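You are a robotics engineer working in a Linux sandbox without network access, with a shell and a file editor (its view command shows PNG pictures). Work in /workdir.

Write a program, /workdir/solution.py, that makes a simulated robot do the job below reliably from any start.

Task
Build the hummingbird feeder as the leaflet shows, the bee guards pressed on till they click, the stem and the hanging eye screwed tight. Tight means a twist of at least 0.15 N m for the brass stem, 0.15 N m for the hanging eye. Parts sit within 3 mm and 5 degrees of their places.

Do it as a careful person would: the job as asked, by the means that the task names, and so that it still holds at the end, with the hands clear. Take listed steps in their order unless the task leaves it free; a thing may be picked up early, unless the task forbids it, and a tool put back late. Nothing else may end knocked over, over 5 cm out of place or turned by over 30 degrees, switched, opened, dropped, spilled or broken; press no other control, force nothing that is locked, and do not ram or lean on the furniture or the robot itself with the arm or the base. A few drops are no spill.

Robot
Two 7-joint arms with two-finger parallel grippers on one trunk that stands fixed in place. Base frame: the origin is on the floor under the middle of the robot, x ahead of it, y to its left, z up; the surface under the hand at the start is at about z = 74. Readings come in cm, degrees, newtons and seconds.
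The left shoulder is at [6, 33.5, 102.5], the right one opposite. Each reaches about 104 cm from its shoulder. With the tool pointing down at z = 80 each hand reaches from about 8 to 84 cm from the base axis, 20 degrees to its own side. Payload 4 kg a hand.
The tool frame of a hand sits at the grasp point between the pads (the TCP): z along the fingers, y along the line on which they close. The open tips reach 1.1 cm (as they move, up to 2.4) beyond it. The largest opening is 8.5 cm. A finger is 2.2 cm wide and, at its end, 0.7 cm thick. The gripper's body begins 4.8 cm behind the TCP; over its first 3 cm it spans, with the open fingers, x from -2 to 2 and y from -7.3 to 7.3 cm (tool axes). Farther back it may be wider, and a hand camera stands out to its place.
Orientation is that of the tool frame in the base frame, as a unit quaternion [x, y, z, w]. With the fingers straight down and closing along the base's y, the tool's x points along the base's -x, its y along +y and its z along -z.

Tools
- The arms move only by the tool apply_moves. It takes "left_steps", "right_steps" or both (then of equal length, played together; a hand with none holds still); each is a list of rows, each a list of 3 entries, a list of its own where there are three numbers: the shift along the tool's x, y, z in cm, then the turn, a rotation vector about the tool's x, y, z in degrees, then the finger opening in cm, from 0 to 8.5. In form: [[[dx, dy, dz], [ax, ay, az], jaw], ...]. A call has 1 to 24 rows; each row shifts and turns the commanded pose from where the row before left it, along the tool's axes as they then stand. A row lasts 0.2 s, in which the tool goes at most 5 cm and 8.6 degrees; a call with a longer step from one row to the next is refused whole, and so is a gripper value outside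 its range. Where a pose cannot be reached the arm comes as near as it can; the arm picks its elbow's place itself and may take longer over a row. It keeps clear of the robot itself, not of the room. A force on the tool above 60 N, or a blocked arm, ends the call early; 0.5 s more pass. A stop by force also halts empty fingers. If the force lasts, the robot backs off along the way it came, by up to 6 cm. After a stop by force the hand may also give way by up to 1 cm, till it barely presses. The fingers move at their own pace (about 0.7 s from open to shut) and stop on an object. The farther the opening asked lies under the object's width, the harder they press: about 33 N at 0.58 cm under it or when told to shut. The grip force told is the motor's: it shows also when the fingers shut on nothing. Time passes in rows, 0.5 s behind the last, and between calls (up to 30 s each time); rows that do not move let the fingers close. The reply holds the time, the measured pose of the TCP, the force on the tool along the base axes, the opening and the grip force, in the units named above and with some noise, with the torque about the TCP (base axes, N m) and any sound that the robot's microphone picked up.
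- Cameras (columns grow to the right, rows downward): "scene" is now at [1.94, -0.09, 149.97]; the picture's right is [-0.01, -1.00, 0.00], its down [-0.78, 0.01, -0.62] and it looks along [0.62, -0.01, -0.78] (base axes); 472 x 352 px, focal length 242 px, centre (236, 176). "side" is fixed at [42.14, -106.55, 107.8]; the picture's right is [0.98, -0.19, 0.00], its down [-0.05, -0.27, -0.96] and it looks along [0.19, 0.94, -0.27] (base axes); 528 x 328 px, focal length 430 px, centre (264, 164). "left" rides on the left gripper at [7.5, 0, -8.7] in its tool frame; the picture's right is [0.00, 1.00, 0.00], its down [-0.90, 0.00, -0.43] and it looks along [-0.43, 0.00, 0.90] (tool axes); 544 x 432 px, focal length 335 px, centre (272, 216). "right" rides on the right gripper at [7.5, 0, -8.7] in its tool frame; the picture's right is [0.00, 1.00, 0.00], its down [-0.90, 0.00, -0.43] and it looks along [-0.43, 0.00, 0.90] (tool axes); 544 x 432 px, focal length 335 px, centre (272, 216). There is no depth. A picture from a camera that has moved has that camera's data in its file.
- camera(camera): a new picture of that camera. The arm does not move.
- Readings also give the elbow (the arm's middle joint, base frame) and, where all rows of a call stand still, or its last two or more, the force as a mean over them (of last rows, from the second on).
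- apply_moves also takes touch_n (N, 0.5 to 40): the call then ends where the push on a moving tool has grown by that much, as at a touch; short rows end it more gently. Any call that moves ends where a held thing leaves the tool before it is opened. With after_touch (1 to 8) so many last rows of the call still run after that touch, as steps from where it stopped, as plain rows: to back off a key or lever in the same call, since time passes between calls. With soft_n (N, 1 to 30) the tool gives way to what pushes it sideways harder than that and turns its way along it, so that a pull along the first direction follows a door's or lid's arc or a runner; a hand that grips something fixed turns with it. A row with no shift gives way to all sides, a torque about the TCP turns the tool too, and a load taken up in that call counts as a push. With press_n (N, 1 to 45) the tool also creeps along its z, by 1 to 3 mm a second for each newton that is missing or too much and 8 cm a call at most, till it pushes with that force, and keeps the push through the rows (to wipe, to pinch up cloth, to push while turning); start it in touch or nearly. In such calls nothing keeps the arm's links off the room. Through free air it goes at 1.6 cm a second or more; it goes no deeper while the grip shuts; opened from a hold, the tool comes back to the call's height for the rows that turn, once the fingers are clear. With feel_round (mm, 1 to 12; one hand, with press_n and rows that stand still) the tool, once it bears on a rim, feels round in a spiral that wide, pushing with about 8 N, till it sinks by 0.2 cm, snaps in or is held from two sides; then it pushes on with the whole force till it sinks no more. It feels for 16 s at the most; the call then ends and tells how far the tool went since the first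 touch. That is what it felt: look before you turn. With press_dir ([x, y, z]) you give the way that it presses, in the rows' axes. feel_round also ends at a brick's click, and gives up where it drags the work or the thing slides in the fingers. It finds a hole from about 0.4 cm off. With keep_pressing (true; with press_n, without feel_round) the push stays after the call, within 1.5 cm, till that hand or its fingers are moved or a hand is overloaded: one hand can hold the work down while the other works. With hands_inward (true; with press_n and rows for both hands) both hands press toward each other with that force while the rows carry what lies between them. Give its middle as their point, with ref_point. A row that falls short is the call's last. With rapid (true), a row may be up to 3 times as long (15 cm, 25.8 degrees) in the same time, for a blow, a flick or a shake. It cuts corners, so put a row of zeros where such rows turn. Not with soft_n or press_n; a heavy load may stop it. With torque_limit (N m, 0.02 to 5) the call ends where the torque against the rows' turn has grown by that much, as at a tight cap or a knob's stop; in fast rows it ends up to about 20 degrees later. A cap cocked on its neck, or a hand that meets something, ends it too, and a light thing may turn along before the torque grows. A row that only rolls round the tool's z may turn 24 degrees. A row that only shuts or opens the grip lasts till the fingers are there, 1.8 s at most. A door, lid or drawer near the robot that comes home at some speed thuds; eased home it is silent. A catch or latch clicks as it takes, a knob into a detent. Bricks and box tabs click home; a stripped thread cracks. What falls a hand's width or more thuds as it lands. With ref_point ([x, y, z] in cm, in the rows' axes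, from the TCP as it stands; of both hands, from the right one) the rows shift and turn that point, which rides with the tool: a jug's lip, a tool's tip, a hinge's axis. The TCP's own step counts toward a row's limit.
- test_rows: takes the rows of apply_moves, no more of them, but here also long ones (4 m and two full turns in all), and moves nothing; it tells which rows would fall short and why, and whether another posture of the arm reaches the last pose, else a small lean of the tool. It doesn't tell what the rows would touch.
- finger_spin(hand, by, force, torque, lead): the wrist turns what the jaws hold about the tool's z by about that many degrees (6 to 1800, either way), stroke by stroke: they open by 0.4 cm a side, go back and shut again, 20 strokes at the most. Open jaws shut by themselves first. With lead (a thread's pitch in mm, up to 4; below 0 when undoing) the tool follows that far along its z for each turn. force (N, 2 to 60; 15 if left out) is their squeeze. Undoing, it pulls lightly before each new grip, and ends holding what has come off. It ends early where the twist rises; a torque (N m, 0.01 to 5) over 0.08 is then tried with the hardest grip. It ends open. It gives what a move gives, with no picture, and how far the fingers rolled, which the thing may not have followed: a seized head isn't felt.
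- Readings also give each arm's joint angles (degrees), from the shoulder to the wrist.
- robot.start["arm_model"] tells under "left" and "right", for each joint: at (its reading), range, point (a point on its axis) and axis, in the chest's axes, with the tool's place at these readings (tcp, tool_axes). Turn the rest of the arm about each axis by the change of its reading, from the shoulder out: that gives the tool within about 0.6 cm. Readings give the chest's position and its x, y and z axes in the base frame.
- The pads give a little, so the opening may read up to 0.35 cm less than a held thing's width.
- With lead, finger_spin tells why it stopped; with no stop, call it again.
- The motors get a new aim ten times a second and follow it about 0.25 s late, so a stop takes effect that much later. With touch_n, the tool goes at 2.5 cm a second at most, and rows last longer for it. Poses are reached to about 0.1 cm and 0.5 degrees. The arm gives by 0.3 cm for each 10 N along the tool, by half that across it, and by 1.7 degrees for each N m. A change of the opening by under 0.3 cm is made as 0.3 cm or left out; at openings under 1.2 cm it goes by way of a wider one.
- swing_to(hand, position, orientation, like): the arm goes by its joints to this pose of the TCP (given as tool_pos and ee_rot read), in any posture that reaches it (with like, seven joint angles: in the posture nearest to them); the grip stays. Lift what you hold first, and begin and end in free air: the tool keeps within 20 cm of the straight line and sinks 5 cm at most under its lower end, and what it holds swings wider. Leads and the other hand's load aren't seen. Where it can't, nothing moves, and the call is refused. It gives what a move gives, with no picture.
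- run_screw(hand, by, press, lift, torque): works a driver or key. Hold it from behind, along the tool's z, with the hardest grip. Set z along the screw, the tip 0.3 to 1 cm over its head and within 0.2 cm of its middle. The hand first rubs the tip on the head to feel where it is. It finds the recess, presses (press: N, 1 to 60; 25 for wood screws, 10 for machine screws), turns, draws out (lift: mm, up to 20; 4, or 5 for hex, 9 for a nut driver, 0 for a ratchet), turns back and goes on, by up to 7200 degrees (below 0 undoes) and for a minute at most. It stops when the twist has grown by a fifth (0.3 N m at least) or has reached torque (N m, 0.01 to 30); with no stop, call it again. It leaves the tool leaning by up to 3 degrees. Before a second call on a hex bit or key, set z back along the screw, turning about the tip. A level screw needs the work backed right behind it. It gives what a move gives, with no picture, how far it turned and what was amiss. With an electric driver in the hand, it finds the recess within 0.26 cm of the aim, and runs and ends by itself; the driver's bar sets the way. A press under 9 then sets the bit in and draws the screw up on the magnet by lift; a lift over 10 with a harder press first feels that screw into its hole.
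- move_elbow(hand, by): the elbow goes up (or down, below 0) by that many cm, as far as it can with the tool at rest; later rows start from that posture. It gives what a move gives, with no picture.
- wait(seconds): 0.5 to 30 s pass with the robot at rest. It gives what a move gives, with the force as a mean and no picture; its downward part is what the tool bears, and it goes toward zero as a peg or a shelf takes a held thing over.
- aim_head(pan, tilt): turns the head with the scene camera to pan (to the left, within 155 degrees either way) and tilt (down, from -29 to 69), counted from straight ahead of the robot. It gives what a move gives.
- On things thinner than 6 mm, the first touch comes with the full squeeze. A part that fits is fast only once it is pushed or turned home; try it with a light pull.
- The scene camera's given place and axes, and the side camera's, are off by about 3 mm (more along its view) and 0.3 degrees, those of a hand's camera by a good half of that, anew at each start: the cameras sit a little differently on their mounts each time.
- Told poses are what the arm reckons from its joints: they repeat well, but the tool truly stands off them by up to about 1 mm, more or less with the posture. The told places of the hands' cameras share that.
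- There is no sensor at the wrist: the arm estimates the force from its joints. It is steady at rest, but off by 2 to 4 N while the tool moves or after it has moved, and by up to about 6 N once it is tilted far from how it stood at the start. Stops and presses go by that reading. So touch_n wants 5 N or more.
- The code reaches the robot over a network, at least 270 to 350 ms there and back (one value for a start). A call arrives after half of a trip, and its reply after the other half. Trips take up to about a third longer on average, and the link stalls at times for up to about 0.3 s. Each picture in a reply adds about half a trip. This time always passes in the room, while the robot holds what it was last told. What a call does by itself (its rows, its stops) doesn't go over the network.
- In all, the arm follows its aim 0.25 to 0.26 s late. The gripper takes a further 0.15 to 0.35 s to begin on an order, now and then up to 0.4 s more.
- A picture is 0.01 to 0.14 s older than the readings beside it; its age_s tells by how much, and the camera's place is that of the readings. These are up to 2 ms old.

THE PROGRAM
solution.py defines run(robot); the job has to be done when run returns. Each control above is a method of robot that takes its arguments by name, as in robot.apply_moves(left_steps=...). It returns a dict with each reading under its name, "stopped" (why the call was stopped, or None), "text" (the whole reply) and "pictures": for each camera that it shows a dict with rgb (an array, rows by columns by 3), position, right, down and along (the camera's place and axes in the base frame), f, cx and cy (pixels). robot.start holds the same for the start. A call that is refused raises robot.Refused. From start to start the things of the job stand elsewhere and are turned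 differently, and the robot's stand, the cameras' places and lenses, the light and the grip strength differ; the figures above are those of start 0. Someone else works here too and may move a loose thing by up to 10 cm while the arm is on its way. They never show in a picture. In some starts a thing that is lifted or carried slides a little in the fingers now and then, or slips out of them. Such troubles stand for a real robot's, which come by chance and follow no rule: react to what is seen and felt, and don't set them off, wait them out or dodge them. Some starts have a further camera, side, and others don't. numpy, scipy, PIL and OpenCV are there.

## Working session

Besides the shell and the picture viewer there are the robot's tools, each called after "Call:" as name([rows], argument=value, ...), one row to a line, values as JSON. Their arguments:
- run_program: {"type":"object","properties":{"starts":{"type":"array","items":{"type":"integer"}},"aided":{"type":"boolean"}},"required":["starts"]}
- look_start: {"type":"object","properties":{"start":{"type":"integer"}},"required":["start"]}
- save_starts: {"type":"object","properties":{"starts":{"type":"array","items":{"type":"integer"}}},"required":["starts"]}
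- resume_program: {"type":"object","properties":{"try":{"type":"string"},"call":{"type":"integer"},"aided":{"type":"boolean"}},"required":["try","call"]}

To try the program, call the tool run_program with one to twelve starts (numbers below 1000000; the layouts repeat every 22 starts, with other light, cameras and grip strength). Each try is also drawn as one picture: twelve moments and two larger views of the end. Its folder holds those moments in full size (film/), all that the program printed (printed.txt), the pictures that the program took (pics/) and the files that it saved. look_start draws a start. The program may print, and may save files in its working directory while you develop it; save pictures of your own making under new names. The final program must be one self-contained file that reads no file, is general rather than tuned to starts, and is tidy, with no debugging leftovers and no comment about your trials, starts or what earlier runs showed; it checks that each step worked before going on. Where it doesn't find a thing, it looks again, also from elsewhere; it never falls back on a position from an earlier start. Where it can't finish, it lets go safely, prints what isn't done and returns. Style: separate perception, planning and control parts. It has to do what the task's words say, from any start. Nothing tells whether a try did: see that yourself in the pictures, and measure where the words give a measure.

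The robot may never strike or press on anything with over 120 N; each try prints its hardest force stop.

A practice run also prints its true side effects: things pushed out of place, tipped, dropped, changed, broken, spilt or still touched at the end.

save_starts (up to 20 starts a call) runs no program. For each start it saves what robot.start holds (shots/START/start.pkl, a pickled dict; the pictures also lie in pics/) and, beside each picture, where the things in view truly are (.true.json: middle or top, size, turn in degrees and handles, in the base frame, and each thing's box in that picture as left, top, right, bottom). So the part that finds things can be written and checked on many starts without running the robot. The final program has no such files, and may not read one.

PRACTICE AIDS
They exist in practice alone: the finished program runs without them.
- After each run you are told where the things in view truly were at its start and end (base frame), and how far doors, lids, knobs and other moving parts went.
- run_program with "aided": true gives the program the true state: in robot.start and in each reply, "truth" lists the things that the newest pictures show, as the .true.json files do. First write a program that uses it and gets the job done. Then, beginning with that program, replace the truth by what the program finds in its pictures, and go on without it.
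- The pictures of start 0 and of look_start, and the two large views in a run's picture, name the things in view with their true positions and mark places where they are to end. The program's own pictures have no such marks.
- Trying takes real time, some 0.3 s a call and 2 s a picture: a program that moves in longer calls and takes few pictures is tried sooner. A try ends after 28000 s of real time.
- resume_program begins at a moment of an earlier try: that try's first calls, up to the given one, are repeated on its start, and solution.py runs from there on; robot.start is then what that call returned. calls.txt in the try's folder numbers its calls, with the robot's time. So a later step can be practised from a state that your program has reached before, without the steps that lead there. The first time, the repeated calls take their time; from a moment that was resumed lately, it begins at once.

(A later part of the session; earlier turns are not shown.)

```bash
cd /workdir; sed -n 168,540p src/b_perception.py
```

```text
        grid = point + steps[:, None, None] * X + steps[None, :, None] * Y
        pixels = self.project(grid).astype(np.float32)
        values = cv2.remap(image.astype(np.float32), pixels, None, cv2.INTER_LINEAR, borderMode=cv2.BORDER_REPLICATE)
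        return grid, values, self.clear(pixels)

    def spot_contrast(self, point, radius, rim, reach):
        """How much darker than its rim a level disc is, for every place about a point."""
        pitch = 0.04
        grid, colours, clear = self.level_patch(self.rgb, point, reach + rim, pitch)
        near = np.arange(-round(rim / pitch), round(rim / pitch) + 1) * pitch
        distance, bearing = np.hypot(near[:, None], near), np.arctan2(near[:, None], near)

        def mean(kernel):
            return cv2.filter2D(np.log(colours + 15), -1, kernel / kernel.sum())

        band = (distance > radius + pitch) & (distance <= rim)
        sides = np.array([mean(band & (np.cos(bearing - angle) > 0.7)) for angle in np.arange(6) * np.pi / 3])
        contrast = ((sides.min(axis=0) + sides.mean(axis=0)) / 2 - mean(distance <= radius)).max(axis=2)
        return grid, np.where(clear & (gap(grid, point) <= reach), contrast, -1)

    def dark_spot(self, point, radius, rim, reach):
        """The middle of the darkest level disc near a point, and its contrast."""
        return peak_of(*self.spot_contrast(point, radius, rim, reach), radius)

    def rosette(self, point, reach):
        """The middle of a level pattern of six dots round a seventh near a point, and its contrast."""
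        pitch = 0.03
        grid, shade, clear = self.level_patch(np.log(self.rgb[..., 0] + 15), point, reach + 0.6, pitch)
        dots = cv2.GaussianBlur(shade, (0, 0), 0.13 / pitch) - cv2.GaussianBlur(shade, (0, 0), 0.04 / pitch)
        contrast = np.full(dots.shape, -1.0)
        for spin in range(0, 60, 10):
            offsets = [0 * X] + [ROSETTE / pitch * heading(spin + 60 * k) for k in range(6)]
            seven = np.array([np.roll(dots, -np.round(offset[:2]).astype(int), (0, 1)) for offset in offsets])
            contrast = np.maximum(contrast, (seven.mean(axis=0) + seven.min(axis=0)) / 2)
        return peak_of(grid, np.where(clear & (gap(grid, point) <= reach), contrast, -1), 0.12)

    def share(self, colour, points):
        """The share of these points that shows a colour; None where most of them are hidden."""
        pixels = self.project(points)
        clear = self.clear(pixels)
        return sample(self.masks[colour], pixels[clear], 0).mean() if clear.mean() > 0.5 else None


def fit_shape(sights, shape, pose, shifts=(X, Y), turns=(), reach=4.0, pivot=(0, 0, 0)):
    """Moves a shape along and about the given axes till its silhouettes lie on the edges of (view, mask) pairs.

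    Returns the pose and how well the silhouettes have found edges, from 0 to 1.
    """
    views, distances = [view for view, _ in sights], [edge_distance(mask) for _, mask in sights]
    shifts = np.reshape(shifts, (-1, 3))
    still = np.zeros(len(shifts) + len(turns))

    def moved(amounts):
        result = pose
        for axis, amount in zip(turns, amounts[len(shifts):]):
            result = turn(axis, 15 * amount, carry(pose, pivot)) @ result
        return shift(amounts[:len(shifts)] @ shifts) @ result

    def misses(amounts):
        now = moved(amounts)
        return np.concatenate([sample(distance, view.project(carry(now, points)))
                               for view, distance, points in zip(views, distances, outlines)]).astype(float)

    def slopes(amounts):
        steps = 0.02 * np.eye(len(amounts))
        return np.array([misses(amounts + step) - misses(amounts - step) for step in steps]).T / 0.04

    for scale in (reach, max(1.5, reach / 3), 0.8):
        outlines = [view.outline(shape, pose) for view in views]
        if sum(map(len, outlines)) < 8:
            return pose, 0.0
        best = least_squares(misses, still, slopes, loss="cauchy", f_scale=scale, max_nfev=15, ftol=1e-3)
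        pose = moved(best.x)
    return pose, 1 - np.mean(np.minimum(abs(best.fun) / max(3, 0.25 * views[0].scale(place_of(pose))), 1))


def mount_error(view, width):
    """How far the camera sits off its told place, judged by the open fingertips (tool axes)."""
    side, end = width / 2, finger_end(width)
    profile = [(1.07, end - 3.75)] + [(0.52 + 0.55 * x, end - 0.55 + 0.55 * z)
                                      for x, z, _ in map(heading, (0, 30, 60, 90))]
    pads = [np.vstack([box([-x, x], [sign * side, sign * (side + 0.7)], [z]) for x, z in profile])
            for sign in (1, -1)]
    column, row = view.project(carry(view.tool, [1.1, side + 0.75, end]))
    rows, columns = np.indices(view.size)
    tips = copy.copy(view)
    tips.hidden = (rows > row + 100) | (rows > row + 12) & (abs(columns - view.centre[0]) > column - view.centre[0])
    dark = view.masks["dark"] & ~view.masks["red"] & ~view.masks["gold"]
    pose, quality = tips.fit(pads, view.tool, dark, (X, Y, Z), reach=8)
    return -place_of(inverse(view.tool) @ pose), quality


@dataclass(eq=False)
class Part:
    """A part at a pose, with how well its shape fitted the picture and how finely that showed it."""
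    kind: str
    pose: np.ndarray
    quality: float = 1.0
    detail: float = 0.0

    @property
    def shape(self):
        return SHAPES[self.kind]

    @property
    def points(self):
        return carry(self.pose, CLOUD[self.kind])

    @property
    def middle(self):
        return carry(self.pose, HEIGHT[self.kind] / 2 * Z)

    @property
    def bottom(self):
        return self.points[:, 2].min()

    @property
    def standing(self):
        return self.kind in BIG or tilt_of(self.pose) < 25

    @property
    def inverted(self):
        return tilt_of(self.pose) > 155

    @property
    def lying(self):
        return not (self.standing or self.inverted)

    def levelled(self):
        """This part as it would rest on the table, in the nearest attitude that it can keep there."""
        tilt = tilt_of(self.pose)
        usual = min((0, *FALLEN_TILTS.get(self.kind, ())), key=lambda usual: abs(usual - tilt))
        turned = Part(self.kind, turn(heading(azimuth(self.pose[:3, 2]) + 90), usual - tilt, self.middle) @ self.pose)
        return Part(self.kind, shift((TABLE - turned.bottom) * Z) @ turned.pose)


def resting(kind, place, tilt, direction):
    """The pose of a part that rests with its middle over a place and its axis tipped toward a direction."""
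    pose = turn(Z, direction) @ turn(Y, tilt) @ shift(-HEIGHT[kind] / 2 * Z)
    return shift([place[0], place[1], TABLE - carry(pose, np.vstack(SHAPES[kind]))[:, 2].min()]) @ pose


def attitudes(kind):
    """The (tilt, direction) pairs to try for a loose part."""
    spins = {"eye": (0, 45, 90, 135), "flower": (0, 24, 48)}.get(kind, (0,))
    return [(tilt, direction) for tilt in (0, *FALLEN_TILTS.get(kind, ()))
            for direction in (range(0, 360, 20) if tilt % 180 else spins)]


def find_round(view, colour, point, reach, weight):
    """The middle of a level round thing within some reach of a point; weight rates its colour at each radius."""
    pitch = 0.15
    grid, shown, clear = view.level_patch(view.masks[colour], point, reach + 12, pitch)
    near = np.arange(-76, 77) * pitch
    kernel = weight(np.hypot(near[:, None], near)).astype(np.float32)
    votes = cv2.filter2D(shown * clear, -1, kernel) * (gap(grid, point) < reach)
    return grid[np.unravel_index(votes.argmax(), votes.shape)]


def find_dish(view, place):
    """The dish near a place, also where the perch ring lies across it."""
    def weight(radius):
        return (radius < 7.5) - 2 * (abs(radius - 9.5) < 0.8)

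    view = view.without(grow(view.masks["red"], 2))
    middle = find_round(view, "pale", place + 2.4 * Z, 14, weight)
    return Part("dish", *view.fit(DISH_BODY, upright(middle, TABLE), view.masks["pale"]))


def find_ring(view, guess, reach=14):
    """The perch ring within some reach of a guessed pose, at that height and turned as its spokes are."""
    def weight(radius):
        return (abs(radius - PERCH_RADIUS) < 0.3) - 0.6 * (abs(abs(radius - PERCH_RADIUS) - 0.8) < 0.3)

    middle = find_round(view, "red", carry(guess, PERCH_HEIGHT * Z), reach, weight)
    pose, quality = view.fit(PERCH, upright(middle, guess[2, 3], azimuth(guess[:3, 0])), view.masks["red"], reach=2)
    spins = np.arange(-36, 36, 1.0)
    spokes = [[radius * heading(spin + 72 * k) + 1.2 * Z for k in range(5) for radius in (8.9, 9.15, 9.4)]
              for spin in spins]
    pixels = view.project(carry(pose, spokes))
    clear = view.clear(pixels)
    score = (clear * (sample(view.masks["red"], pixels, 0) - 0.4)).sum(axis=1)
    spin = spins[np.argmax(ndimage.gaussian_filter1d(score, 1.5, mode="wrap"))] if score.max() > 1 else 0
    return Part("ring", pose @ turn(Z, spin), quality * (view.share_seen(PERCH, pose) > 0.2))


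def settle(view, kind, pose, mask, reach=4.0):
    """Fits a resting part to a blob."""
    shape = SHAPES[kind]
    if kind == "ring":
        pose, reach = find_ring(view, pose, 6).pose, 2
    round_one = kind in ("dish", "cover", "stem", "guard", "moat") and abs(pose[2, 2]) > 0.9
    pose, quality = view.fit(shape, pose, mask, turns=() if round_one else (Z,), reach=reach,
                             pivot=HEIGHT[kind] / 2 * Z)
    explained = grow(view.draw(shape, pose), 1 + int(view.scale(place_of(pose)) / 12))
    return Part(kind, pose, quality * explained[mask].mean())


def by_its_mark(view, part):
    """The pose of a level part by the hole or the dots in its upper face; None if they aren't seen."""
    top = carry(part.pose, HEIGHT[part.kind] * Z)
    if part.kind == "guard":
        mark, contrast = view.rosette(top, 0.7)
    else:
        top = carry(part.pose, HOLES[part.kind][0] * Z * part.standing)
        mark, contrast = view.dark_spot(top, *HOLES[part.kind][1:], 0.9)
    return shift(mark - top) @ part.pose if contrast > (0.085 if part.kind == "guard" else 0.13) else None


def facing(view, part):
    """How squarely a part turns its top to the camera, from 1 down to -1 for its foot."""
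    return part.pose[:3, 2] @ unit(view.eye - part.middle)


def shows_foot(view, flower):
    """Whether the upper face of a flower is its round foot, which ends well within the reach of its petals."""
    inner, outer = (view.shades(circle(radius, HEIGHT["flower"] / 2, flower.middle, 60)) for radius in (1.0, 1.42))
    return np.percentile(abs(inner - outer).max(axis=0), 30) > 0.12


def wrong_end(view, part):
    """Whether a moat belies its pose: its mouth has a rim much brighter than what lies within, its foot has none."""
    if part.kind != "moat" or abs(facing(view, part)) < 0.3:
        return False
    mouth = facing(view, part) > 0
    circles = (carry(part.pose, circle(radius, 2.55 * mouth)) for radius in (1.5, 2.2, 2.3, 2.4))
    within, *rims = (np.median(view.shades(points)[0]) for points in circles)
    return (max(rims) > within + 0.27) != mouth


def marks_agree(view, part):
    """How well the dark places on a guard agree with its dots or its bore, from -1 to 1; 0 from the side."""
    scale, body = view.scale(part.middle), ~grow(~view.draw(part.shape, part.pose), 1)
    shade = (view.rgb[..., 0] + 10) * body
    disc = cv2.getStructuringElement(cv2.MORPH_ELLIPSE, (int(scale) | 1,) * 2)
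    dark = body * np.maximum(0.85 - shade / np.maximum(cv2.morphologyEx(shade, cv2.MORPH_CLOSE, disc), 1), 0)
    end, depth = (HEIGHT["guard"], 0.1) if facing(view, part) > 0 else (0, 0.4)
    due = depth * body * view.draw([circle(0.44, end)], part.pose)
    dark, due = (cv2.GaussianBlur(image.astype(np.float32), (0, 0), 0.14 * scale) for image in (dark, due))
    agreement = 4 * (dark * due).sum() / ((dark ** 2).sum() + (due ** 2).sum() + 1e-6) - 1
    return agreement * np.clip(4 * abs(facing(view, part)) - 1.6, 0, 1)


def sharpen(view, part):
    """Corrects the pose of a part by its clearest feature, and rates it lower where that is missing."""
    kind, pose, quality = part.kind, part.pose, part.quality
    if wrong_end(view, part):
        quality /= 2
    if kind == "guard" and view.scale(part.middle) > 12:
        quality += 0.12 * marks_agree(view, part)
    if kind == "guard" and part.standing:
        marked = by_its_mark(view, part)
        if marked is not None:
            return Part(kind, marked, quality + 0.15)
        quality *= 0.75 if view.scale(part.middle) > 16 else 1
    if kind == "flower" and not part.lying:
        marked = by_its_mark(view, part)
        if marked is not None and shows_foot(view, Part(kind, marked)) == part.inverted:
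            return Part(kind, marked, 1.4 * quality)
        quality *= 0.6
    if kind == "dish":
        by_rod, rod_quality = view.fit(ROD, pose, view.masks["gold"])
        if view.share_seen(ROD, pose) == 1 and rod_quality > 0.55 and gap(place_of(by_rod), place_of(pose)) < 1.5:
            return Part(kind, by_rod, max(quality, 0.7))
        quality *= 0.6
    return Part(kind, pose, quality)


def identify(view, blob, kinds):
    """The part, of one of these kinds, that best explains a blob."""
    pixels = np.argwhere(blob)[:, ::-1]
    spots = view.on_level(cv2.convexHull(pixels)[:, 0], TABLE + 1)
    span = 2 * cv2.minEnclosingCircle(spots[:, :2].astype(np.float32))[1]
    middle = (pixels.min(axis=0) + pixels.max(axis=0)) / 2
    guesses = []
    for kind in (kind for kind in kinds if SPAN[kind][0] < span < SPAN[kind][1]):
        parts = []
        for tilt, direction in attitudes(kind):
            height = Part(kind, resting(kind, (0, 0), tilt, direction)).middle[2]
            place = view.on_level(middle, height) if span < 11 else (spots.min(axis=0) + spots.max(axis=0)) / 2
            parts.append(Part(kind, resting(kind, place, tilt, direction)))
        parts.sort(key=lambda part: -view.overlap(part.shape, part.pose, blob))
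        lying = [part for part in parts if part.lying]
        tries = [*[part for part in parts if part.standing][:1], *[part for part in parts if part.inverted][:1],
                 *lying[:2], *[part for part in lying if part.pose[:3, 2] @ lying[0].pose[:3, 2] < -0.5][:2]]
        guesses += [sharpen(view, settle(view, kind, part.pose, blob, max(4, np.ptp(pixels) / 20))) for part in tries]
    lead = 0.04 if view.scale(spots[0]) > 13 else 0.2
    return max(guesses, default=None, key=lambda part: part.quality + lead * (
        part.lying if part.kind in THREAD_TRAVEL else part.standing))


def find_parts(view):
    """The loose parts that lie on the table in this view."""
    found = []
    for colour in ("red", "pale", "white", "gold"):
        mask = (view.masks[colour] & ~view.hidden).astype(np.uint8)
        if colour in ("pale", "white"):
            mask = cv2.morphologyEx(mask, cv2.MORPH_OPEN, np.ones((3, 3), np.uint8))
        count, labels, stats, middles = cv2.connectedComponentsWithStats(grow(mask, 1).astype(np.uint8))
        labels *= mask
        steep = gap(view.on_level(middles, TABLE), view.eye) < 1.6 * (view.eye[2] - TABLE) + 6
        for label in (label for label in range(1, count) if stats[label, 4] > 70 and steep[label]):
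            corner, extent = stats[label, :2], stats[label, 2:4]
            near, window = view.crop(corner - 12 - extent // 3, corner + extent + 12 + extent // 3)
            blob = labels[window] == label
            filled = ndimage.binary_fill_holes(blob)
            rim = grow(filled, 5) & ~grow(filled, 3) & ~near.hidden
            if near.masks["table"][rim].sum() <= 0.6 * rim.sum():
                continue
            kinds = [kind for kind in COLOUR if COLOUR[kind] == colour]
            part = identify(near, filled if colour in ("pale", "white") else blob, kinds)
            if part and part.quality > 0.5:
                seen = view.share_seen(part.shape, part.pose)
                if seen > (0.55 if part.kind in BIG else 0.9):
                    part.quality *= seen
                    found.append(part)
    return found


def measure_held(view, part):
    """The pose of a part between the fingers, free to have shifted on the level; None if it isn't made out."""
    if part.kind in (*HOLES, "guard") and part.standing:
        return by_its_mark(view, part)
    if part.kind == "flower":
        return None
    shapes = {"dish": [ROD], "stem": [part.shape, STEM_OVER_RED]}.get(part.kind, [part.shape])
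    mask = view.masks["gold" if part.kind == "dish" else COLOUR[part.kind]]
    guess = find_ring(view, part.pose, 2).pose if part.kind == "ring" else part.pose
    pose, quality = max((view.fit(shape, guess, mask, reach=6) for shape in shapes), key=lambda fit: fit[1])
    return pose if quality > 0.4 else None


def has_slid(view, part):
    """Whether a held part has moved in the fingers; one that sinks seems to come toward the camera."""
    pose, shown = measure_held(view, part), view.share(COLOUR[part.kind], part.points)
    if pose is None or shown is not None and shown < 0.4:
        return True
    moved = place_of(pose) - place_of(part.pose)
    return moved @ view.tool[:3, 0] > 0.22 or np.linalg.norm(moved) > 0.55


class Feeder:
    """What has been built so far: where it stands and how it is turned (port 0 lies on its x)."""

    def __init__(self, place):
        self.pose = upright(place, TABLE)
        self.fitted = {"dish": np.eye(4)}
        self.ports = [0] * 5

    @property
    def place(self):
        return place_of(self.pose)

    def seat(self, kind, port=None):
        offset = 0 * X if port is None else PORT_RADIUS * heading(72 * port)
        return self.pose @ shift(offset + SEAT[kind] * Z)

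    def part(self, kind):
        return Part(kind, self.pose @ self.fitted[kind])

    def add(self, kind, pose=None, port=None):
        """Enters a part on its seat, turned as in the given pose."""
        if port is None:
            spin = 0 if pose is None else azimuth(pose[:3, 0]) - azimuth(self.pose[:3, 0])
            self.fitted[kind] = shift(SEAT[kind] * Z) @ turn(Z, spin * (kind != "cover"))
        else:
            self.ports[port] += 1

    def drop(self, kind, port):
        if port is None:
            del self.fitted[kind]
        else:
            self.ports[port] -= 1
```

```bash
cd /workdir; sed -n 1,400p src/d_control.py
```

```text
# ======================================================================================
# Control
# ======================================================================================

NAME = {"dish": "nectar dish", "ring": "perch ring", "cover": "cover", "stem": "brass stem",
        "flower": "flower", "guard": "bee guard", "moat": "ant moat", "eye": "hanging eye"}
SNAP_FORCES, HOLD_FORCE, GIVE = (26, 36), 20, 0.06
RING_SAG = 2.5
TIGHT = {"stem": 0.2, "eye": 0.3}
MOST_FAILURES = 12


class Trouble(Exception):
    """A step went wrong; it may be tried again."""


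class Obstructed(Trouble):
    """A step went wrong that may succeed with the feeder standing elsewhere."""


MISHAPS = (Trouble, ValueError, IndexError, cv2.error)  # a poor picture can make a fit break down


class Link:
    """The robot, its latest readings, and whether it has heard a click."""

    def __init__(self, robot):
        self.robot = robot
        self.readings = dict(robot.start)
        self.clicked = False

    def call(self, name, **arguments):
        try:
            reply = getattr(self.robot, name)(**arguments)
        except self.robot.Refused as refusal:
            raise Trouble(f"the robot refused: {refusal}") from refusal
        self.readings.update(reply)
        self.clicked |= bool(re.search("heard:.*(snap|click)", reply["text"]))
        return {**reply, "stopped": "out of reach"} if "out of reach" in reply["text"] else reply


@dataclass
class Load:
    """A part in a hand: its pose in the tool frame, how it is to rest when it is put down, and how far it may sag."""
    kind: str
    pose: np.ndarray
    attitude: np.ndarray
    width: float
    release: float
    sag: float
    view: View = None


class Arm:
    """One arm with its gripper and its camera."""

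    def __init__(self, link, hand):
        self.link, self.hand = link, hand
        chest = shift(link.readings["chest position"])
        chest[:3, :3] = np.transpose(link.readings["chest axes"])
        self.chain = Chain(link.readings["arm_model"][hand], chest)
        self.home = shift([48, 46 * SIDE[hand], TABLE + 24]) @ tool_pose(90 * SIDE[hand])
        self.mount = inverse(self.pose) @ camera_pose(link.readings["pictures"][hand])
        self.aim, self.jaw = self.pose, OPEN
        self.load = None
        self.table = None
        self.mount_error = np.zeros(3)

    def reading(self, name):
        return np.array(self.link.readings[f"{self.hand}_{name}"], float)

    @property
    def pose(self):
        pose = shift(self.reading("tool_pos"))
        pose[:3, :3] = Rotation.from_quat(self.reading("ee_rot")).as_matrix()
        return pose

    @property
    def joints(self):
        return self.reading("joint angles")

    @property
    def width(self):
        return float(self.reading("width"))

    @property
    def held(self):
        return Part(self.load.kind, self.pose @ self.load.pose)

    @property
    def boxes(self):
        """The room that the gripper and its load take up."""
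        boxes = gripper_boxes(max(self.width, self.jaw))
        if self.load:
            points = carry(self.load.pose, CLOUD[self.load.kind])
            boxes.append(np.c_[points.min(axis=0), points.max(axis=0) + self.load.sag * Z])
        return boxes

    def picture(self):
        """A new picture; its camera's place also tells where the tool has come to rest."""
        picture = self.link.call("camera", camera=self.hand)["pictures"][self.hand]
        pose = camera_pose(picture) @ inverse(self.mount)
        self.link.readings[f"{self.hand}_tool_pos"] = place_of(pose)
        self.link.readings[f"{self.hand}_ee_rot"] = Rotation.from_matrix(pose[:3, :3]).as_quat()
        return picture

    def view_of(self, picture):
        return View(picture, self.pose, self.width, self.table, self.mount_error)

    def look(self):
        return self.view_of(self.picture())

    def check_load(self):
        """Makes sure by sight and by width that the load sits in the fingers as it did; gives the view past it."""
        view, load = self.look(), self.load
        if has_slid(view, self.held) or abs(self.width - load.width) > 0.28:
            load.sag = RADIUS[load.kind] * (1 if load.kind == "ring" else 0.4)
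            raise Trouble(f"the {NAME[load.kind]} has slid in the fingers")
        return view.behind(self.held)

    def play(self, poses, jaws=None, **options):
        """Leads the tool through poses, one row each; gives the last reply."""
        steps = [inverse(before) @ after for before, after in zip([self.aim, *poses], poses)]
        rows = [[place_of(step).tolist(), rotation_vector(step).tolist(), jaw]
                for step, jaw in zip(steps, jaws or [self.jaw] * len(steps))]
        for first in range(0, len(rows), 24):
            reply = self.link.call("apply_moves", **{f"{self.hand}_steps": rows[first:first + 24]}, **options)
            self.aim = self.pose if reply["stopped"] else poses[min(first + 24, len(rows)) - 1]
            if self.load and self.width < 0.55 * self.load.width:
                kind, self.load = self.load.kind, None
                raise Trouble(f"the {NAME[kind]} slipped out of the fingers")
            if reply["stopped"]:
                break
        return reply

    def move(self, *corners):
        """Goes through free air by straight legs, making up for half of the error that the arm stood at."""
        self.aim = blend(self.aim[None], self.pose[None], [0.5])[0, 0]
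        legs = zip([self.aim, *corners], corners)
        reply = self.play([pose for leg in legs for pose in path(*leg, 3 if self.load else 4.5, 8, eased=True)])
        if reply["stopped"] or np.linalg.norm(place_of(self.pose) - place_of(corners[-1])) > 2.5:
            raise Trouble(f"the {self.hand} arm didn't get through: {reply['stopped']}")

    def settle(self, pose):
        """Goes to a nearby pose and takes out what is left of the error."""
        for _ in range(3):
            error = inverse(self.pose) @ pose
            if np.linalg.norm(place_of(error)) > 0.13 or np.linalg.norm(rotation_vector(error)) > 0.7:
                self.move(pose)

    def feel(self, goal, force, stride=0.25):
        """Goes toward a goal, but stops at a touch of this force."""
        length = np.linalg.norm(place_of(goal) - place_of(self.aim))
        return self.play(path(self.aim, goal, max(stride, length / 23), 4), touch_n=force)

    def feel_round(self):
        """Slides round in a small spiral under a downward push, till the load sinks onto what it rests on."""
        self.play([self.aim] * 2, press_n=10, feel_round=4, press_dir=(-self.aim[2, :3]).tolist())
        self.aim = self.pose

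    def rise(self, height):
        self.move(shift(height * Z) @ self.aim)

    def grip(self, jaw):
        self.jaw = jaw
        self.play([self.aim] * 2)

    def let_go(self):
        release, self.load = self.load.release, None
        self.grip(release)

    def twist_released(self, jaw):
        """Opens the fingers; gives the clockwise twist in N m that they bore till then."""
        self.link.call("wait", seconds=0.5)
        before = self.reading("moment")[2]
        self.grip(jaw)
        self.link.call("wait", seconds=0.5)
        return before - self.reading("moment")[2]

    def unwind(self):
        """At home, brings the joints back to their usual posture."""
        if abs(self.joints - PARK_JOINTS).max() > 25:
            self.link.call("swing_to", hand=self.hand, position=place_of(self.home).tolist(),
                           orientation=Rotation.from_matrix(self.home[:3, :3]).as_quat().tolist(),
                           like=PARK_JOINTS.tolist())
            self.aim = self.home


class Job:
    """Carries out the leaflet's steps, checks each, and tries again where one fails."""

    def __init__(self, robot):
        self.link = Link(robot)
        self.arms = {hand: Arm(self.link, hand) for hand in SIDE}
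        self.arm = self.arms["left"]
        self.scene = Scene()
        self.site = BEST_SITE
        self.unfinished = None
        self.last_grasp = np.eye(4)
        self.failures, self.pushed = 0, False

    @property
    def feeder(self):
        return self.scene.feeder

    def other(self, arm):
        return next(other for other in self.arms.values() if other is not arm)

    # ---- getting about

    def travel(self, arm, goal, jaw=None):
        """Takes a tool to a goal past everything known, with as much room as is to be had."""
        arm.jaw = arm.jaw if jaw is None else jaw
        obstacles = np.vstack([self.scene.obstacles(), gripper_points(self.other(arm))])
        for need in (1.5, 0.8, 0.3):
            corners = plan_travel(arm, goal, obstacles, need)
            if corners is not None:
                return arm.move(*corners)
            if arm.width > arm.jaw + 0.5 and not arm.load:
                arm.grip(arm.jaw)
        raise Trouble(f"no free way for the {arm.hand} arm")

    def park(self, arm):
        """Takes an arm home, out of the other one's way."""
        if gap(place_of(arm.pose), place_of(arm.home)) > 3 or arm.pose[2, 3] < arm.home[2, 3] - 3:
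            try:
                self.travel(arm, arm.home)
            except Trouble:
                with suppress(Trouble):
                    arm.move(at_height(arm.pose, max(arm.pose[2, 3], arm.home[2, 3] + 4)))
        with suppress(Trouble):
            arm.unwind()

    def use(self, hand):
        """Gives the arm that is to work next, with the other one out of its way."""
        self.arm = self.arms[hand]
        self.park(self.other(self.arm))
        return self.arm

    # ---- looking

    def sweep(self, close):
        """Leads each camera over its half of the table; gives the arm at every stop that it gets to."""
        for hand, side in SIDE.items():
            arm = self.use(hand)
            self.park(arm)
            for pose in survey_poses(side, close):
                try:
                    self.travel(arm, pose, OPEN)
                except Trouble:
                    continue
                yield arm

    def first_look(self):
        """Learns the cameras' places and colours, the table top and where the parts lie."""
        shots = [(arm, arm.picture(), arm.pose, arm.width) for arm in self.sweep(close=False)]
        for arm in self.arms.values():
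            own = [shot[1:] for shot in shots if shot[0] is arm]
            arm.table = np.median([table_colour(picture) for picture, _, _ in own], axis=0)
            arm.mount_error = np.median([mount_error(View(*shot, arm.table), shot[2])[0] for shot in own], axis=0)
            for shot in own:
                view = View(*shot, arm.table, arm.mount_error)
                self.scene.note(view)
                self.scene.chart(view)
        self.scene.finish_chart()

    def look_over(self, place, height=22, yaw=None, slant=0, arm=None):
        """A view of a place from above, by the given arm or a near one."""
        arm = arm or self.use((self.arm if SIDE[self.arm.hand] * place[1] > -12 else self.other(self.arm)).hand)
        pose = plan_look(arm, self.scene, place, height, yaw, slant)
        if pose is None:
            raise Trouble("no way to look there")
        self.travel(arm, pose, OPEN)
        return arm.look()

    def search(self, kind):
        """Looks over the table till enough parts of a kind are known; after repeated failures, over all of it."""
        for close in (True, False):
            stops, thorough = self.sweep(close), close and self.failures % 4 == 3
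            while (thorough or self.scene.missing(kind)) and (arm := next(stops, None)):
                self.scene.note(arm.look())

    def find_feeder(self):
        """Finds the feeder again; gives the view of it."""
        for height, yaw in ((26, None), (32, 90), (32, -90)):
            view = self.look_over(self.feeder.place, height, yaw)
            if self.feeder.follow(view):
                self.scene.note(view)
                return view
        raise Trouble("the feeder isn't to be seen")

    def look_round(self, height, slant):
        """Slanting views of the feeder from four sides, shifted so that they agree on its place."""
        views, places = [], []
        for yaw in (90, 180, -90, 0):
            views.append(self.look_over(self.feeder.place, height, yaw, slant))
            self.feeder.follow(views[-1])
            places.append(self.feeder.place.copy())
        middle = np.median(places, axis=0)
        self.feeder.pose = shift(middle - self.feeder.place) @ self.feeder.pose
        for view, place in zip(views, places):
            view.eye += (middle - place) * (gap(middle, place) < 0.6)
        return views

    # ---- handling loose parts

    def plan_take(self, parts):
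        """One of these parts and a grasp for it, if need be from the arms' home postures."""
        for _ in range(2):
            for part in sorted(parts, key=lambda part: gap(part.middle, place_of(self.arm.pose))):
                grasp = plan_grasp(self.arms.values(), part, self.scene)
                if grasp:
                    self.last_grasp = grasp.pose
                    return part, grasp
            self.park(self.arm)
        self.rescue(parts[0])
        raise Trouble(f"no way to take the {NAME[parts[0].kind]}")

    def sight(self, arm, part):
        """The part as seen from close by, in place of what was known of it."""
        if part in self.scene.loose:
            self.scene.loose.remove(part)
        for height in (None, 13, 24):
            view = self.look_over(part.middle, height + RADIUS[part.kind], arm=arm) if height else arm.look()
            seen = [found for found in self.scene.note(view)
                    if found.kind == part.kind and gap(found.middle, part.middle) < 12]
            if seen:
                return min(seen, key=lambda found: gap(found.middle, part.middle))
        raise Trouble(f"the {NAME[part.kind]} isn't where it was")

    def take(self, parts):
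        """Grips one of these parts; gives the arm, and what the grasp is good for."""
        for _ in range(4):
            expected, grasp = self.plan_take(parts)
            arm = self.use(grasp.hand)
            self.travel(arm, lookout(expected, grasp.pose), grasp.handle.opening)
            parts = [self.sight(arm, expected)]
            grasp = plan_grasp([arm], parts[0], self.scene)
            if grasp and gap(parts[0].middle, expected.middle) < 2.5:
                self.pinch(arm, parts[0], grasp)
                return arm, grasp.purpose
        raise Trouble(f"the {NAME[parts[0].kind]} can't be got at")

    def pinch(self, arm, part, grasp):
        """Lowers the open fingers round a part, shuts them, and checks by width and by sight what they hold."""
        handle, rescuing, self.last_grasp = grasp.handle, grasp.purpose == "rescue", grasp.pose
        depth = part.points[:, 2].max() - TABLE - lowest(grasp.pose, finger_boxes(handle.opening))
        above = shift(max(2.5, depth + 1) * Z) @ grasp.pose
        self.travel(arm, above, handle.opening)
        arm.settle(above)
        if arm.feel(grasp.pose, 9, 0.5)["stopped"] and (raised := arm.pose[2, 3] - grasp.pose[2, 3]) > 0.4:
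            if part.kind != "cover" or raised > 1.6:
                raise Trouble(f"the fingers met something over the {NAME[part.kind]}")
            # The cover rests on something, so it has to be laid flat before it is fitted.
            part, grasp.purpose, rescuing = Part(part.kind, shift(raised * Z) @ part.pose), "rescue", True
        arm.grip(SHUT)
        self.scene.remove(part)
        if abs(arm.width - handle.width) > 0.2 + (0.22 if rescuing else 0.12) * handle.width:
            arm.grip(handle.opening)
            raise Trouble(f"the fingers missed the {NAME[part.kind]}")
        pose = centred(part, grasp, arm.pose)
        view = arm.look()
        measured = None if rescuing else measure_held(view, Part(part.kind, pose))
        release = handle.opening + 1.8 * (grasp.purpose == "raise" and part.kind == "eye")
        arm.load = Load(part.kind, inverse(arm.pose) @ (pose if measured is None else measured),
                        next_attitude(part, grasp), arm.width, release, RING_SAG * (part.kind == "ring"))
        arm.load.view = view.behind(arm.held)

    def put_down(self, arm, place=None):
        """Rests the held part on the table, at the given place or a free one within easy reach."""
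        pose = plan_put_down(arm, self.scene, self.site if self.feeder is None else self.feeder.place, place)
        if pose is None:
            raise Trouble(f"no place to put the {NAME[arm.load.kind]}")
        self.travel(arm, shift(1.5 * Z) @ pose)
        arm.feel(shift(-0.25 * Z) @ pose, 7, 0.15)
        part = arm.held
        self.scene.loose.append(part)
        arm.let_go()
        arm.rise(max(3, part.points[:, 2].max() - lowest(arm.pose, arm.boxes) - TABLE + 1.5))
        return part

    def rescue(self, part):
        """Frees a part that is hemmed in: the feeder is pushed away from it, or it is picked out and put down."""
        ringed = self.feeder and self.feeder.count("ring")
        beside = ringed and self.feeder.room_to(part) < 3 and part.bottom < TABLE + 1.5
        grasp = plan_grasp(self.arms.values(), part, self.scene, hemmed_in=True)
        if part.kind == "flower" and part.bottom > TABLE + 3 and (not grasp or grasp.cost > 5):
            self.make_room(part)
        if part.kind == "guard" and part.bottom > TABLE + 3 and (not grasp or grasp.cost > 18 + self.failures):
            self.draw_out(part)
        if beside and (not grasp or part.bottom < TABLE + 0.7 and not self.pushed):
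            self.push_feeder(part)
            self.scene.note(self.look_over(part.middle))
        elif grasp:
            arm = self.use(grasp.hand)
            self.pinch(arm, part, grasp)
            self.put_down(arm)
        else:
```

```bash
cd /workdir; sed -n 400,780p src/d_control.py
```

```text
        else:
            raise Obstructed(f"the {NAME[part.kind]} can't be got at")

    def make_room(self, stray):
        """Where a fitted flower hems in a stray one, lifts it off again and starts anew."""
        if plan := plan_clearing(self.arms.values(), self.scene, stray):
            flower, port, grasp = plan
            arm = self.use(grasp.hand)
            self.pinch(arm, flower, grasp)
            self.feeder.drop("flower", port)
            self.put_down(arm)
            raise Trouble("a flower had to come off again")

    def draw_out(self, stray):
        """Slides a guard that is hemmed in on the cover out to the rim, under the shut fingertips, and starts anew."""
        if gap(stray.middle, self.feeder.place) < 5 and (plan := plan_drag(self.arms.values(), self.scene, stray)):
            hand, (above, start, *stops) = plan
            arm = self.use(hand)
            self.travel(arm, above, SHUT)
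            arm.settle(above)
            arm.feel(shift(-0.5 * Z) @ start, 6)
            height = arm.pose[2, 3] - 0.2
            for pose in (start, *stops):
                arm.feel(at_height(pose, height), 20)
            arm.rise(4)
            raise Trouble("a bee guard had to be drawn out")

    def push_feeder(self, away_from=None):
        """Slides the feeder to a better site, with the open fingers against its perch."""
        self.pushed = True
        plan = plan_push(self.arms.values(), self.scene, away_from)
        if plan is None:
            raise Trouble("no way to push the feeder")
        hand, start, push = plan
        arm = self.use(hand)
        self.travel(arm, shift(4 * Z) @ start, OPEN)
        if arm.feel(start, 8)["stopped"]:
            raise Trouble("the fingers met something beside the perch")
        arm.feel(shift(push + 1.3 * unit(push)) @ start, 15)
        self.feeder.pose = shift(place_of(arm.pose) - place_of(start) - 1.3 * unit(push)) @ self.feeder.pose
        self.feeder.pose = at_height(self.feeder.pose, TABLE)
        back = shift(-unit(push)) @ arm.aim
        arm.move(back, shift(6 * Z) @ back)
        self.find_feeder()

    def retrieve(self, kind):
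        """Looks for a lost part on and beside the feeder: on its seat it is entered, from elsewhere it is rescued."""
        views = self.look_round(19, 15)
        for port in self.feeder.free_ports(kind):
            self.feeder.add(kind, port=port)
            if sum(self.feeder.shows(view, kind, port) for view in views) >= 3:
                self.unfinished = kind, port
                return
            self.feeder.drop(kind, port)
        stray = find_stray(self.scene, views, kind)
        if not stray and kind == "moat":
            stray = find_stray(self.scene, views + self.look_round(11, 45), kind)
        if stray:
            self.rescue(stray)

    def fetch(self, kind):
        """Gets a part into a hand so that it can be fitted, after standing it up or bringing it nearer."""
        self.search(kind)
        parts = self.scene.likeliest(kind)
        if not parts:
            raise Obstructed(f"no {NAME[kind]} is to be seen")
        for _ in range(6):
            arm, purpose = self.take(parts)
            if purpose == "fit" and (kind == "dish" or plan_seating(arm, self.scene)):
                return arm
            parts = [self.put_down(arm)]
        raise Obstructed(f"no fit grip on the {NAME[kind]}")

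    # ---- fitting

    def place_dish(self):
        """Clears a site between the arms and stands the dish on it."""
        self.search("dish")
        for dish in self.scene.known("dish")[:1]:
            self.site, in_the_way = plan_site(self.scene, dish)
            for part in in_the_way:
                self.put_down(self.take([part])[0])
            if gap(self.site, dish.middle) > 1:
                self.put_down(self.fetch("dish"), self.site)
        self.scene.note(self.look_over(self.site))
        for dish in self.scene.known("dish"):
            if gap(self.site, dish.middle) < 2:
                self.scene.remove(dish)
                self.scene.feeder = Feeder(dish.middle)
                return
        raise Trouble("the dish isn't on its site")

    def line_up(self, arm):
        """Brings the held part near its seat and sights both; gives the seated tool pose and the port."""
        for _ in range(3):
            plan = plan_seating(arm, self.scene)
            if plan is None:
                break
            seated, port = plan
            self.travel(arm, plan_hover(arm, self.scene, seated, self.feeder.marks(port)))
            view = arm.check_load()
            if not self.feeder.follow(view):
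                raise Trouble("the feeder isn't where it was")
            target = self.feeder.place if port is None else self.feeder.port_place(view, port)
            miss = (target - place_of(seated @ arm.load.pose)) * [1, 1, 0]
            if np.linalg.norm(miss) < 1:
                return shift(miss) @ seated, port
        raise Obstructed(f"the {NAME[arm.load.kind]} can't be brought over its place")

    def insert(self, arm, seated):
        """Lowers the held part till it rests; where it catches on the way in, it is felt into place."""
        kind = arm.load.kind
        rest = shift(SHORT_OF_SEAT.get(kind, 0) * Z) @ seated
        entry = shift((ENTRY[kind] - SEAT[kind] + 0.6) * Z) @ seated
        arm.move(at_height(entry, max(arm.pose[2, 3], entry[2, 3])), entry)
        for _ in range(2):
            arm.settle(entry)
            arm.feel(shift(-(0.5 if kind in THREAD_TRAVEL else 0.25) * Z) @ rest, 11, 0.15)
            if arm.pose[2, 3] > rest[2, 3] + 0.15:
                arm.feel_round()
                if kind == "guard" and not self.link.clicked:  # on a port's rim it may pivot between the pads
                    arm.check_load()
            if arm.pose[2, 3] < rest[2, 3] + 0.22:
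                return
            arm.move(at_height(arm.aim, entry[2, 3]))
        raise Trouble(f"the {NAME[kind]} doesn't go on")

    def put_on(self, kind):
        """Fetches a part and sets it on its seat; a threaded one is given its first half turn."""
        arm = self.fetch(kind)
        seated, port = self.line_up(arm)
        self.insert(arm, seated)
        self.feeder.add(kind, arm.held.pose, port)
        self.unfinished = kind, port
        if kind in THREAD_TRAVEL:
            arm.load = None
            self.stroke(arm, arm.aim, TURNING_GRIP[kind][1])
        else:
            arm.let_go()
            arm.rise(7)
            self.confirm(kind, port)

    def confirm(self, kind, port):
        """Checks in a picture, and if need be in more, that a part is on its seat."""
        for yaw in (0, 90, -90) if kind in BIG else (None, 90, -90):
            view = self.arm.look() if yaw is None else self.look_over(self.feeder.place, 22, yaw or None)
            if self.feeder.shows(view, kind, port):
                return
        self.feeder.drop(kind, port)
        self.unfinished = None
        raise Trouble(f"the {NAME[kind]} isn't seen on its place")

    def press_home(self, port):
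        """Presses a guard down with the shut fingertips, harder each time, till it has clicked."""
        arm = self.arm
        pose = plan_press(arm, self.scene, port)
        if pose is None:
            raise Obstructed("no way to press the bee guard")
        self.travel(arm, shift(1.2 * Z) @ pose, SHUT)
        arm.settle(shift(1.2 * Z) @ pose)
        for force in SNAP_FORCES:
            arm.feel(shift(-(force * GIVE + 0.6) * Z) @ pose, force, 0.11)
            if self.link.clicked:
                break
        home = self.link.clicked or abs(arm.pose[2, 3] - pose[2, 3]) < 0.1
        self.link.clicked = False
        arm.rise(4)
        if not home:
            raise Trouble("the bee guard didn't click")

    def install(self, kind, number):
        """Puts parts of a kind on and makes them fast, up to a number; after trouble it goes on from where they are."""
        while self.unfinished or self.feeder.count(kind) < number:
            if self.unfinished:
                self.confirm(*self.unfinished)
            elif self.scene.missing(kind) or self.failures > 1:
                self.retrieve(kind)
            if not self.unfinished:
                self.put_on(kind)
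            if kind == "guard":
                self.press_home(self.unfinished[1])
            elif kind in THREAD_TRAVEL:
                self.screw_down(kind)
                {"stem": self.tighten_stem, "eye": self.tighten_eye}[kind]()
            self.unfinished = None

    # ---- screwing

    def stroke(self, arm, start, opening):
        """Grips at a pose, gives half a turn under a light push, lets go and turns back."""
        arm.jaw = opening
        turns = [turn(Z, angle, place_of(start)) @ start for angle in np.linspace(0, -180, 22)]
        closing = [start] * 2 if arm.width > opening - 0.5 else []
        poses = closing + [shift(-0.4 * Z * bool(closing)) @ pose for pose in turns] + [turns[-1]] + turns[::-1]
        jaws = ([opening, SHUT] if closing else []) + [SHUT] * (len(turns) + 1) + [opening] * len(turns)
        if arm.play(poses, jaws)["stopped"]:
            raise Trouble("a turn was stopped")

    def turning_pose(self, kind):
        """The pose on the feeder's axis in which the working hand, turned as it is, grips the part on top."""
        return upright(self.feeder.place, TABLE + TURNING_GRIP[kind][0]) @ tool_pose(split(self.arm.aim[None])[1][0])

    def reach_over(self, kind):
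        """Brings the open fingers round the stem's collar or the eye's ring, unless they are there."""
        arm = self.arm
        if np.linalg.norm(place_of(arm.pose) - place_of(self.turning_pose(kind))) > 2.5:
            view = self.find_feeder()
            if kind == "eye":
                self.feeder.find_eye(view)
            arm = self.arm
            pose = plan_turning_grip(arm, self.feeder, kind)
            if pose is None:
                raise Obstructed(f"no way to turn the {NAME[kind]}")
            self.travel(arm, shift(5 * Z) @ pose, TURNING_GRIP[kind][1])
            if arm.feel(pose, 9)["stopped"]:
                raise Trouble(f"the fingers met the {NAME[kind]}")
        return arm

    def sight_feeder(self, arm):
        view = arm.look()
        if not self.feeder.follow(view):
            raise Trouble("the feeder isn't to be seen")
        return view

    def screw_down(self, kind):
        """Turns a part down its thread till the whole feeder has twice turned along with it."""
        arm = self.reach_over(kind)
        dragged = 0
        for _ in range(14):
            spin = azimuth(self.feeder.pose[:3, 0])
            self.sight_feeder(arm)
            dragged += abs(wrap(azimuth(self.feeder.pose[:3, 0]) - spin, 72)) > 10
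            if dragged == 2:
                return
            self.stroke(arm, self.turning_pose(kind), TURNING_GRIP[kind][1])

    def hold_down(self, arm):
        """Has the other hand press the cover down with its shut fingertips, while this one looks on."""
        holder = self.other(arm)
        if not self.feeder.find_ports(self.sight_feeder(arm)):
            raise Trouble("the cover's ports aren't to be seen")
        pose = plan_hold(holder, arm, self.scene)
        if pose is None:
            raise Obstructed("no way to hold the feeder")
        self.travel(holder, pose @ shift(-12 * Z), SHUT)
        holder.settle(shift(2.5 * Z) @ pose)
        holder.feel(shift(-0.6 * Z) @ pose, 6)
        if abs(holder.pose[2, 3] - pose[2, 3]) > 0.5:
            raise Trouble("the holding fingers didn't meet the cover")
        holder.feel(shift(-HOLD_FORCE * GIVE * Z) @ holder.aim, 1.5 * HOLD_FORCE)
        self.feeder.follow(arm.look())

    def wrench(self, arm, kind, swing, opening):
        """Grips, swings about the feeder's axis and lets go; tells whether the twist was enough."""
        arm.grip(SHUT)
        arm.play(self.arc(arm, swing, 2.7), torque_limit=0.6)
        twist = arm.twist_released(opening)
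        print(f"The {NAME[kind]} took a twist of {twist:.2f} N m.")
        return twist >= TIGHT[kind]

    def arc(self, arm, swing, step):
        count = int(np.ceil(abs(swing) / step))
        return [turn(Z, -swing * (row + 1) / count, self.feeder.place) @ arm.aim for row in range(count)]

    def back_off(self, arm, height):
        arm.rise(height)
        holder = self.other(arm)
        holder.rise(3)
        holder.move(holder.aim @ shift(-10 * Z))

    def tighten_stem(self):
        """Tightens the stem by its nut; the fingers slip over its corners, so swings of different length are tried."""
        arm = self.arm
        arm.move(at_height(arm.aim, TABLE + 21))
        self.hold_down(arm)
        swings = (42, 51, 60, 33, 46, 55)
        start = plan_nut_grip(arm, self.other(arm), self.scene, max(swings))
        if start is None:
            raise Obstructed("no way to grip the stem's nut")
        self.travel(arm, shift(12 * Z) @ start, NUT_OPENING)
        arm.settle(shift(3 * Z) @ start)
        arm.feel(start, 10)
        verdicts = []
        for swing in swings:
            verdicts.append(self.wrench(arm, "stem", swing, NUT_OPENING))
            if len(verdicts) > 1 and any(verdicts):
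                return self.back_off(arm, 12)
            arm.play(self.arc(arm, wrap(azimuth(arm.aim[:3, 1]) - azimuth(start[:3, 1])), 7))
        raise Trouble("the brass stem isn't tight")

    def tighten_eye(self):
        """Turns the eye on by short swings, with the feeder held, till it bears enough twist."""
        arm = self.reach_over("eye")
        self.hold_down(arm)
        for swing in (28, 17, 17, 17, 17, 17):
            arm.settle(self.turning_pose("eye"))
            if self.wrench(arm, "eye", swing, TURNING_GRIP["eye"][1]):
                return self.back_off(arm, 5)
        raise Trouble("the hanging eye isn't tight")

    # ---- the whole

    def free_hand(self, arm):
        """Puts down what a hand holds, or else opens it a little and draws it up."""
        if arm.load:
            self.put_down(arm)
        elif arm.pose[2, 3] < TABLE + 22:
            arm.grip(max(arm.jaw, min(arm.width + 1.5, OPEN)))
            with suppress(Trouble):
                arm.move(plan_rise(arm, 8))

    def withdraw(self):
        """Takes both hands home, empty; a part for which no place is found is lowered where it is."""
        for arm in (self.arm, self.other(self.arm)):
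            with suppress(Trouble):
                self.free_hand(arm)
            with suppress(Trouble):
                if arm.load:
                    arm.feel(shift((TABLE - arm.held.bottom) * Z) @ arm.aim, 7)
                    arm.let_go()
                    arm.rise(10)
                self.park(arm)

    def recover(self, trouble):
        """Empties the hands, draws them clear, looks at what may have changed, and moves the feeder if need be."""
        self.scene.failed_grasps.append(self.last_grasp)
        for arm in (self.arm, self.other(self.arm)):
            self.free_hand(arm)
        place = place_of(self.arm.pose)
        if self.failures > 1:
            self.park(self.arm)
        self.scene.note(self.look_over(place))
        if self.feeder:
            self.find_feeder()
            if isinstance(trouble, Obstructed) and self.feeder.count("ring"):
                self.push_feeder()

    def attempt(self, step, *arguments):
        """Does a step, with a recovery after each failure, till it has worked or has failed too often."""
        last, self.failures, self.pushed, self.scene.failed_grasps = None, 0, False, []
        while self.failures < MOST_FAILURES:
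            try:
                if last:
                    self.recover(last)
                return step(*arguments)
            except MISHAPS as trouble:
                print(f"Trouble: {trouble}.")
                last = trouble
                self.failures += 1
        raise last

    def steps(self):
        """The leaflet's steps in their order: what each achieves, its method and that method's arguments."""
        yield "the nectar dish set in place", self.place_dish, ()
        for kind in ("ring", "cover", "stem", "flower", "guard", "moat", "eye"):
            way = "screwed tight" if kind in THREAD_TRAVEL else "pressed on" if kind == "guard" else "put on"
            for number in range(1, COUNT[kind] + 1):
                name = f"{NAME[kind]} {number}" if kind in ON_PORT else f"the {NAME[kind]}"
                yield f"{name} {way}", self.install, (kind, number)

    def build(self):
        """Does all steps, or as many as can be done, and ends with both hands empty and clear."""
        left = list(self.steps())
        try:
            self.first_look()
            while left:
                self.attempt(left[0][1], *left[0][2])
                left.pop(0)
            print("The feeder is built.")
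        except MISHAPS:
            print("Not done: " + ", ".join(step[0] for step in left) + ".")
        self.withdraw()


def run(robot):
    Job(robot).build()
```

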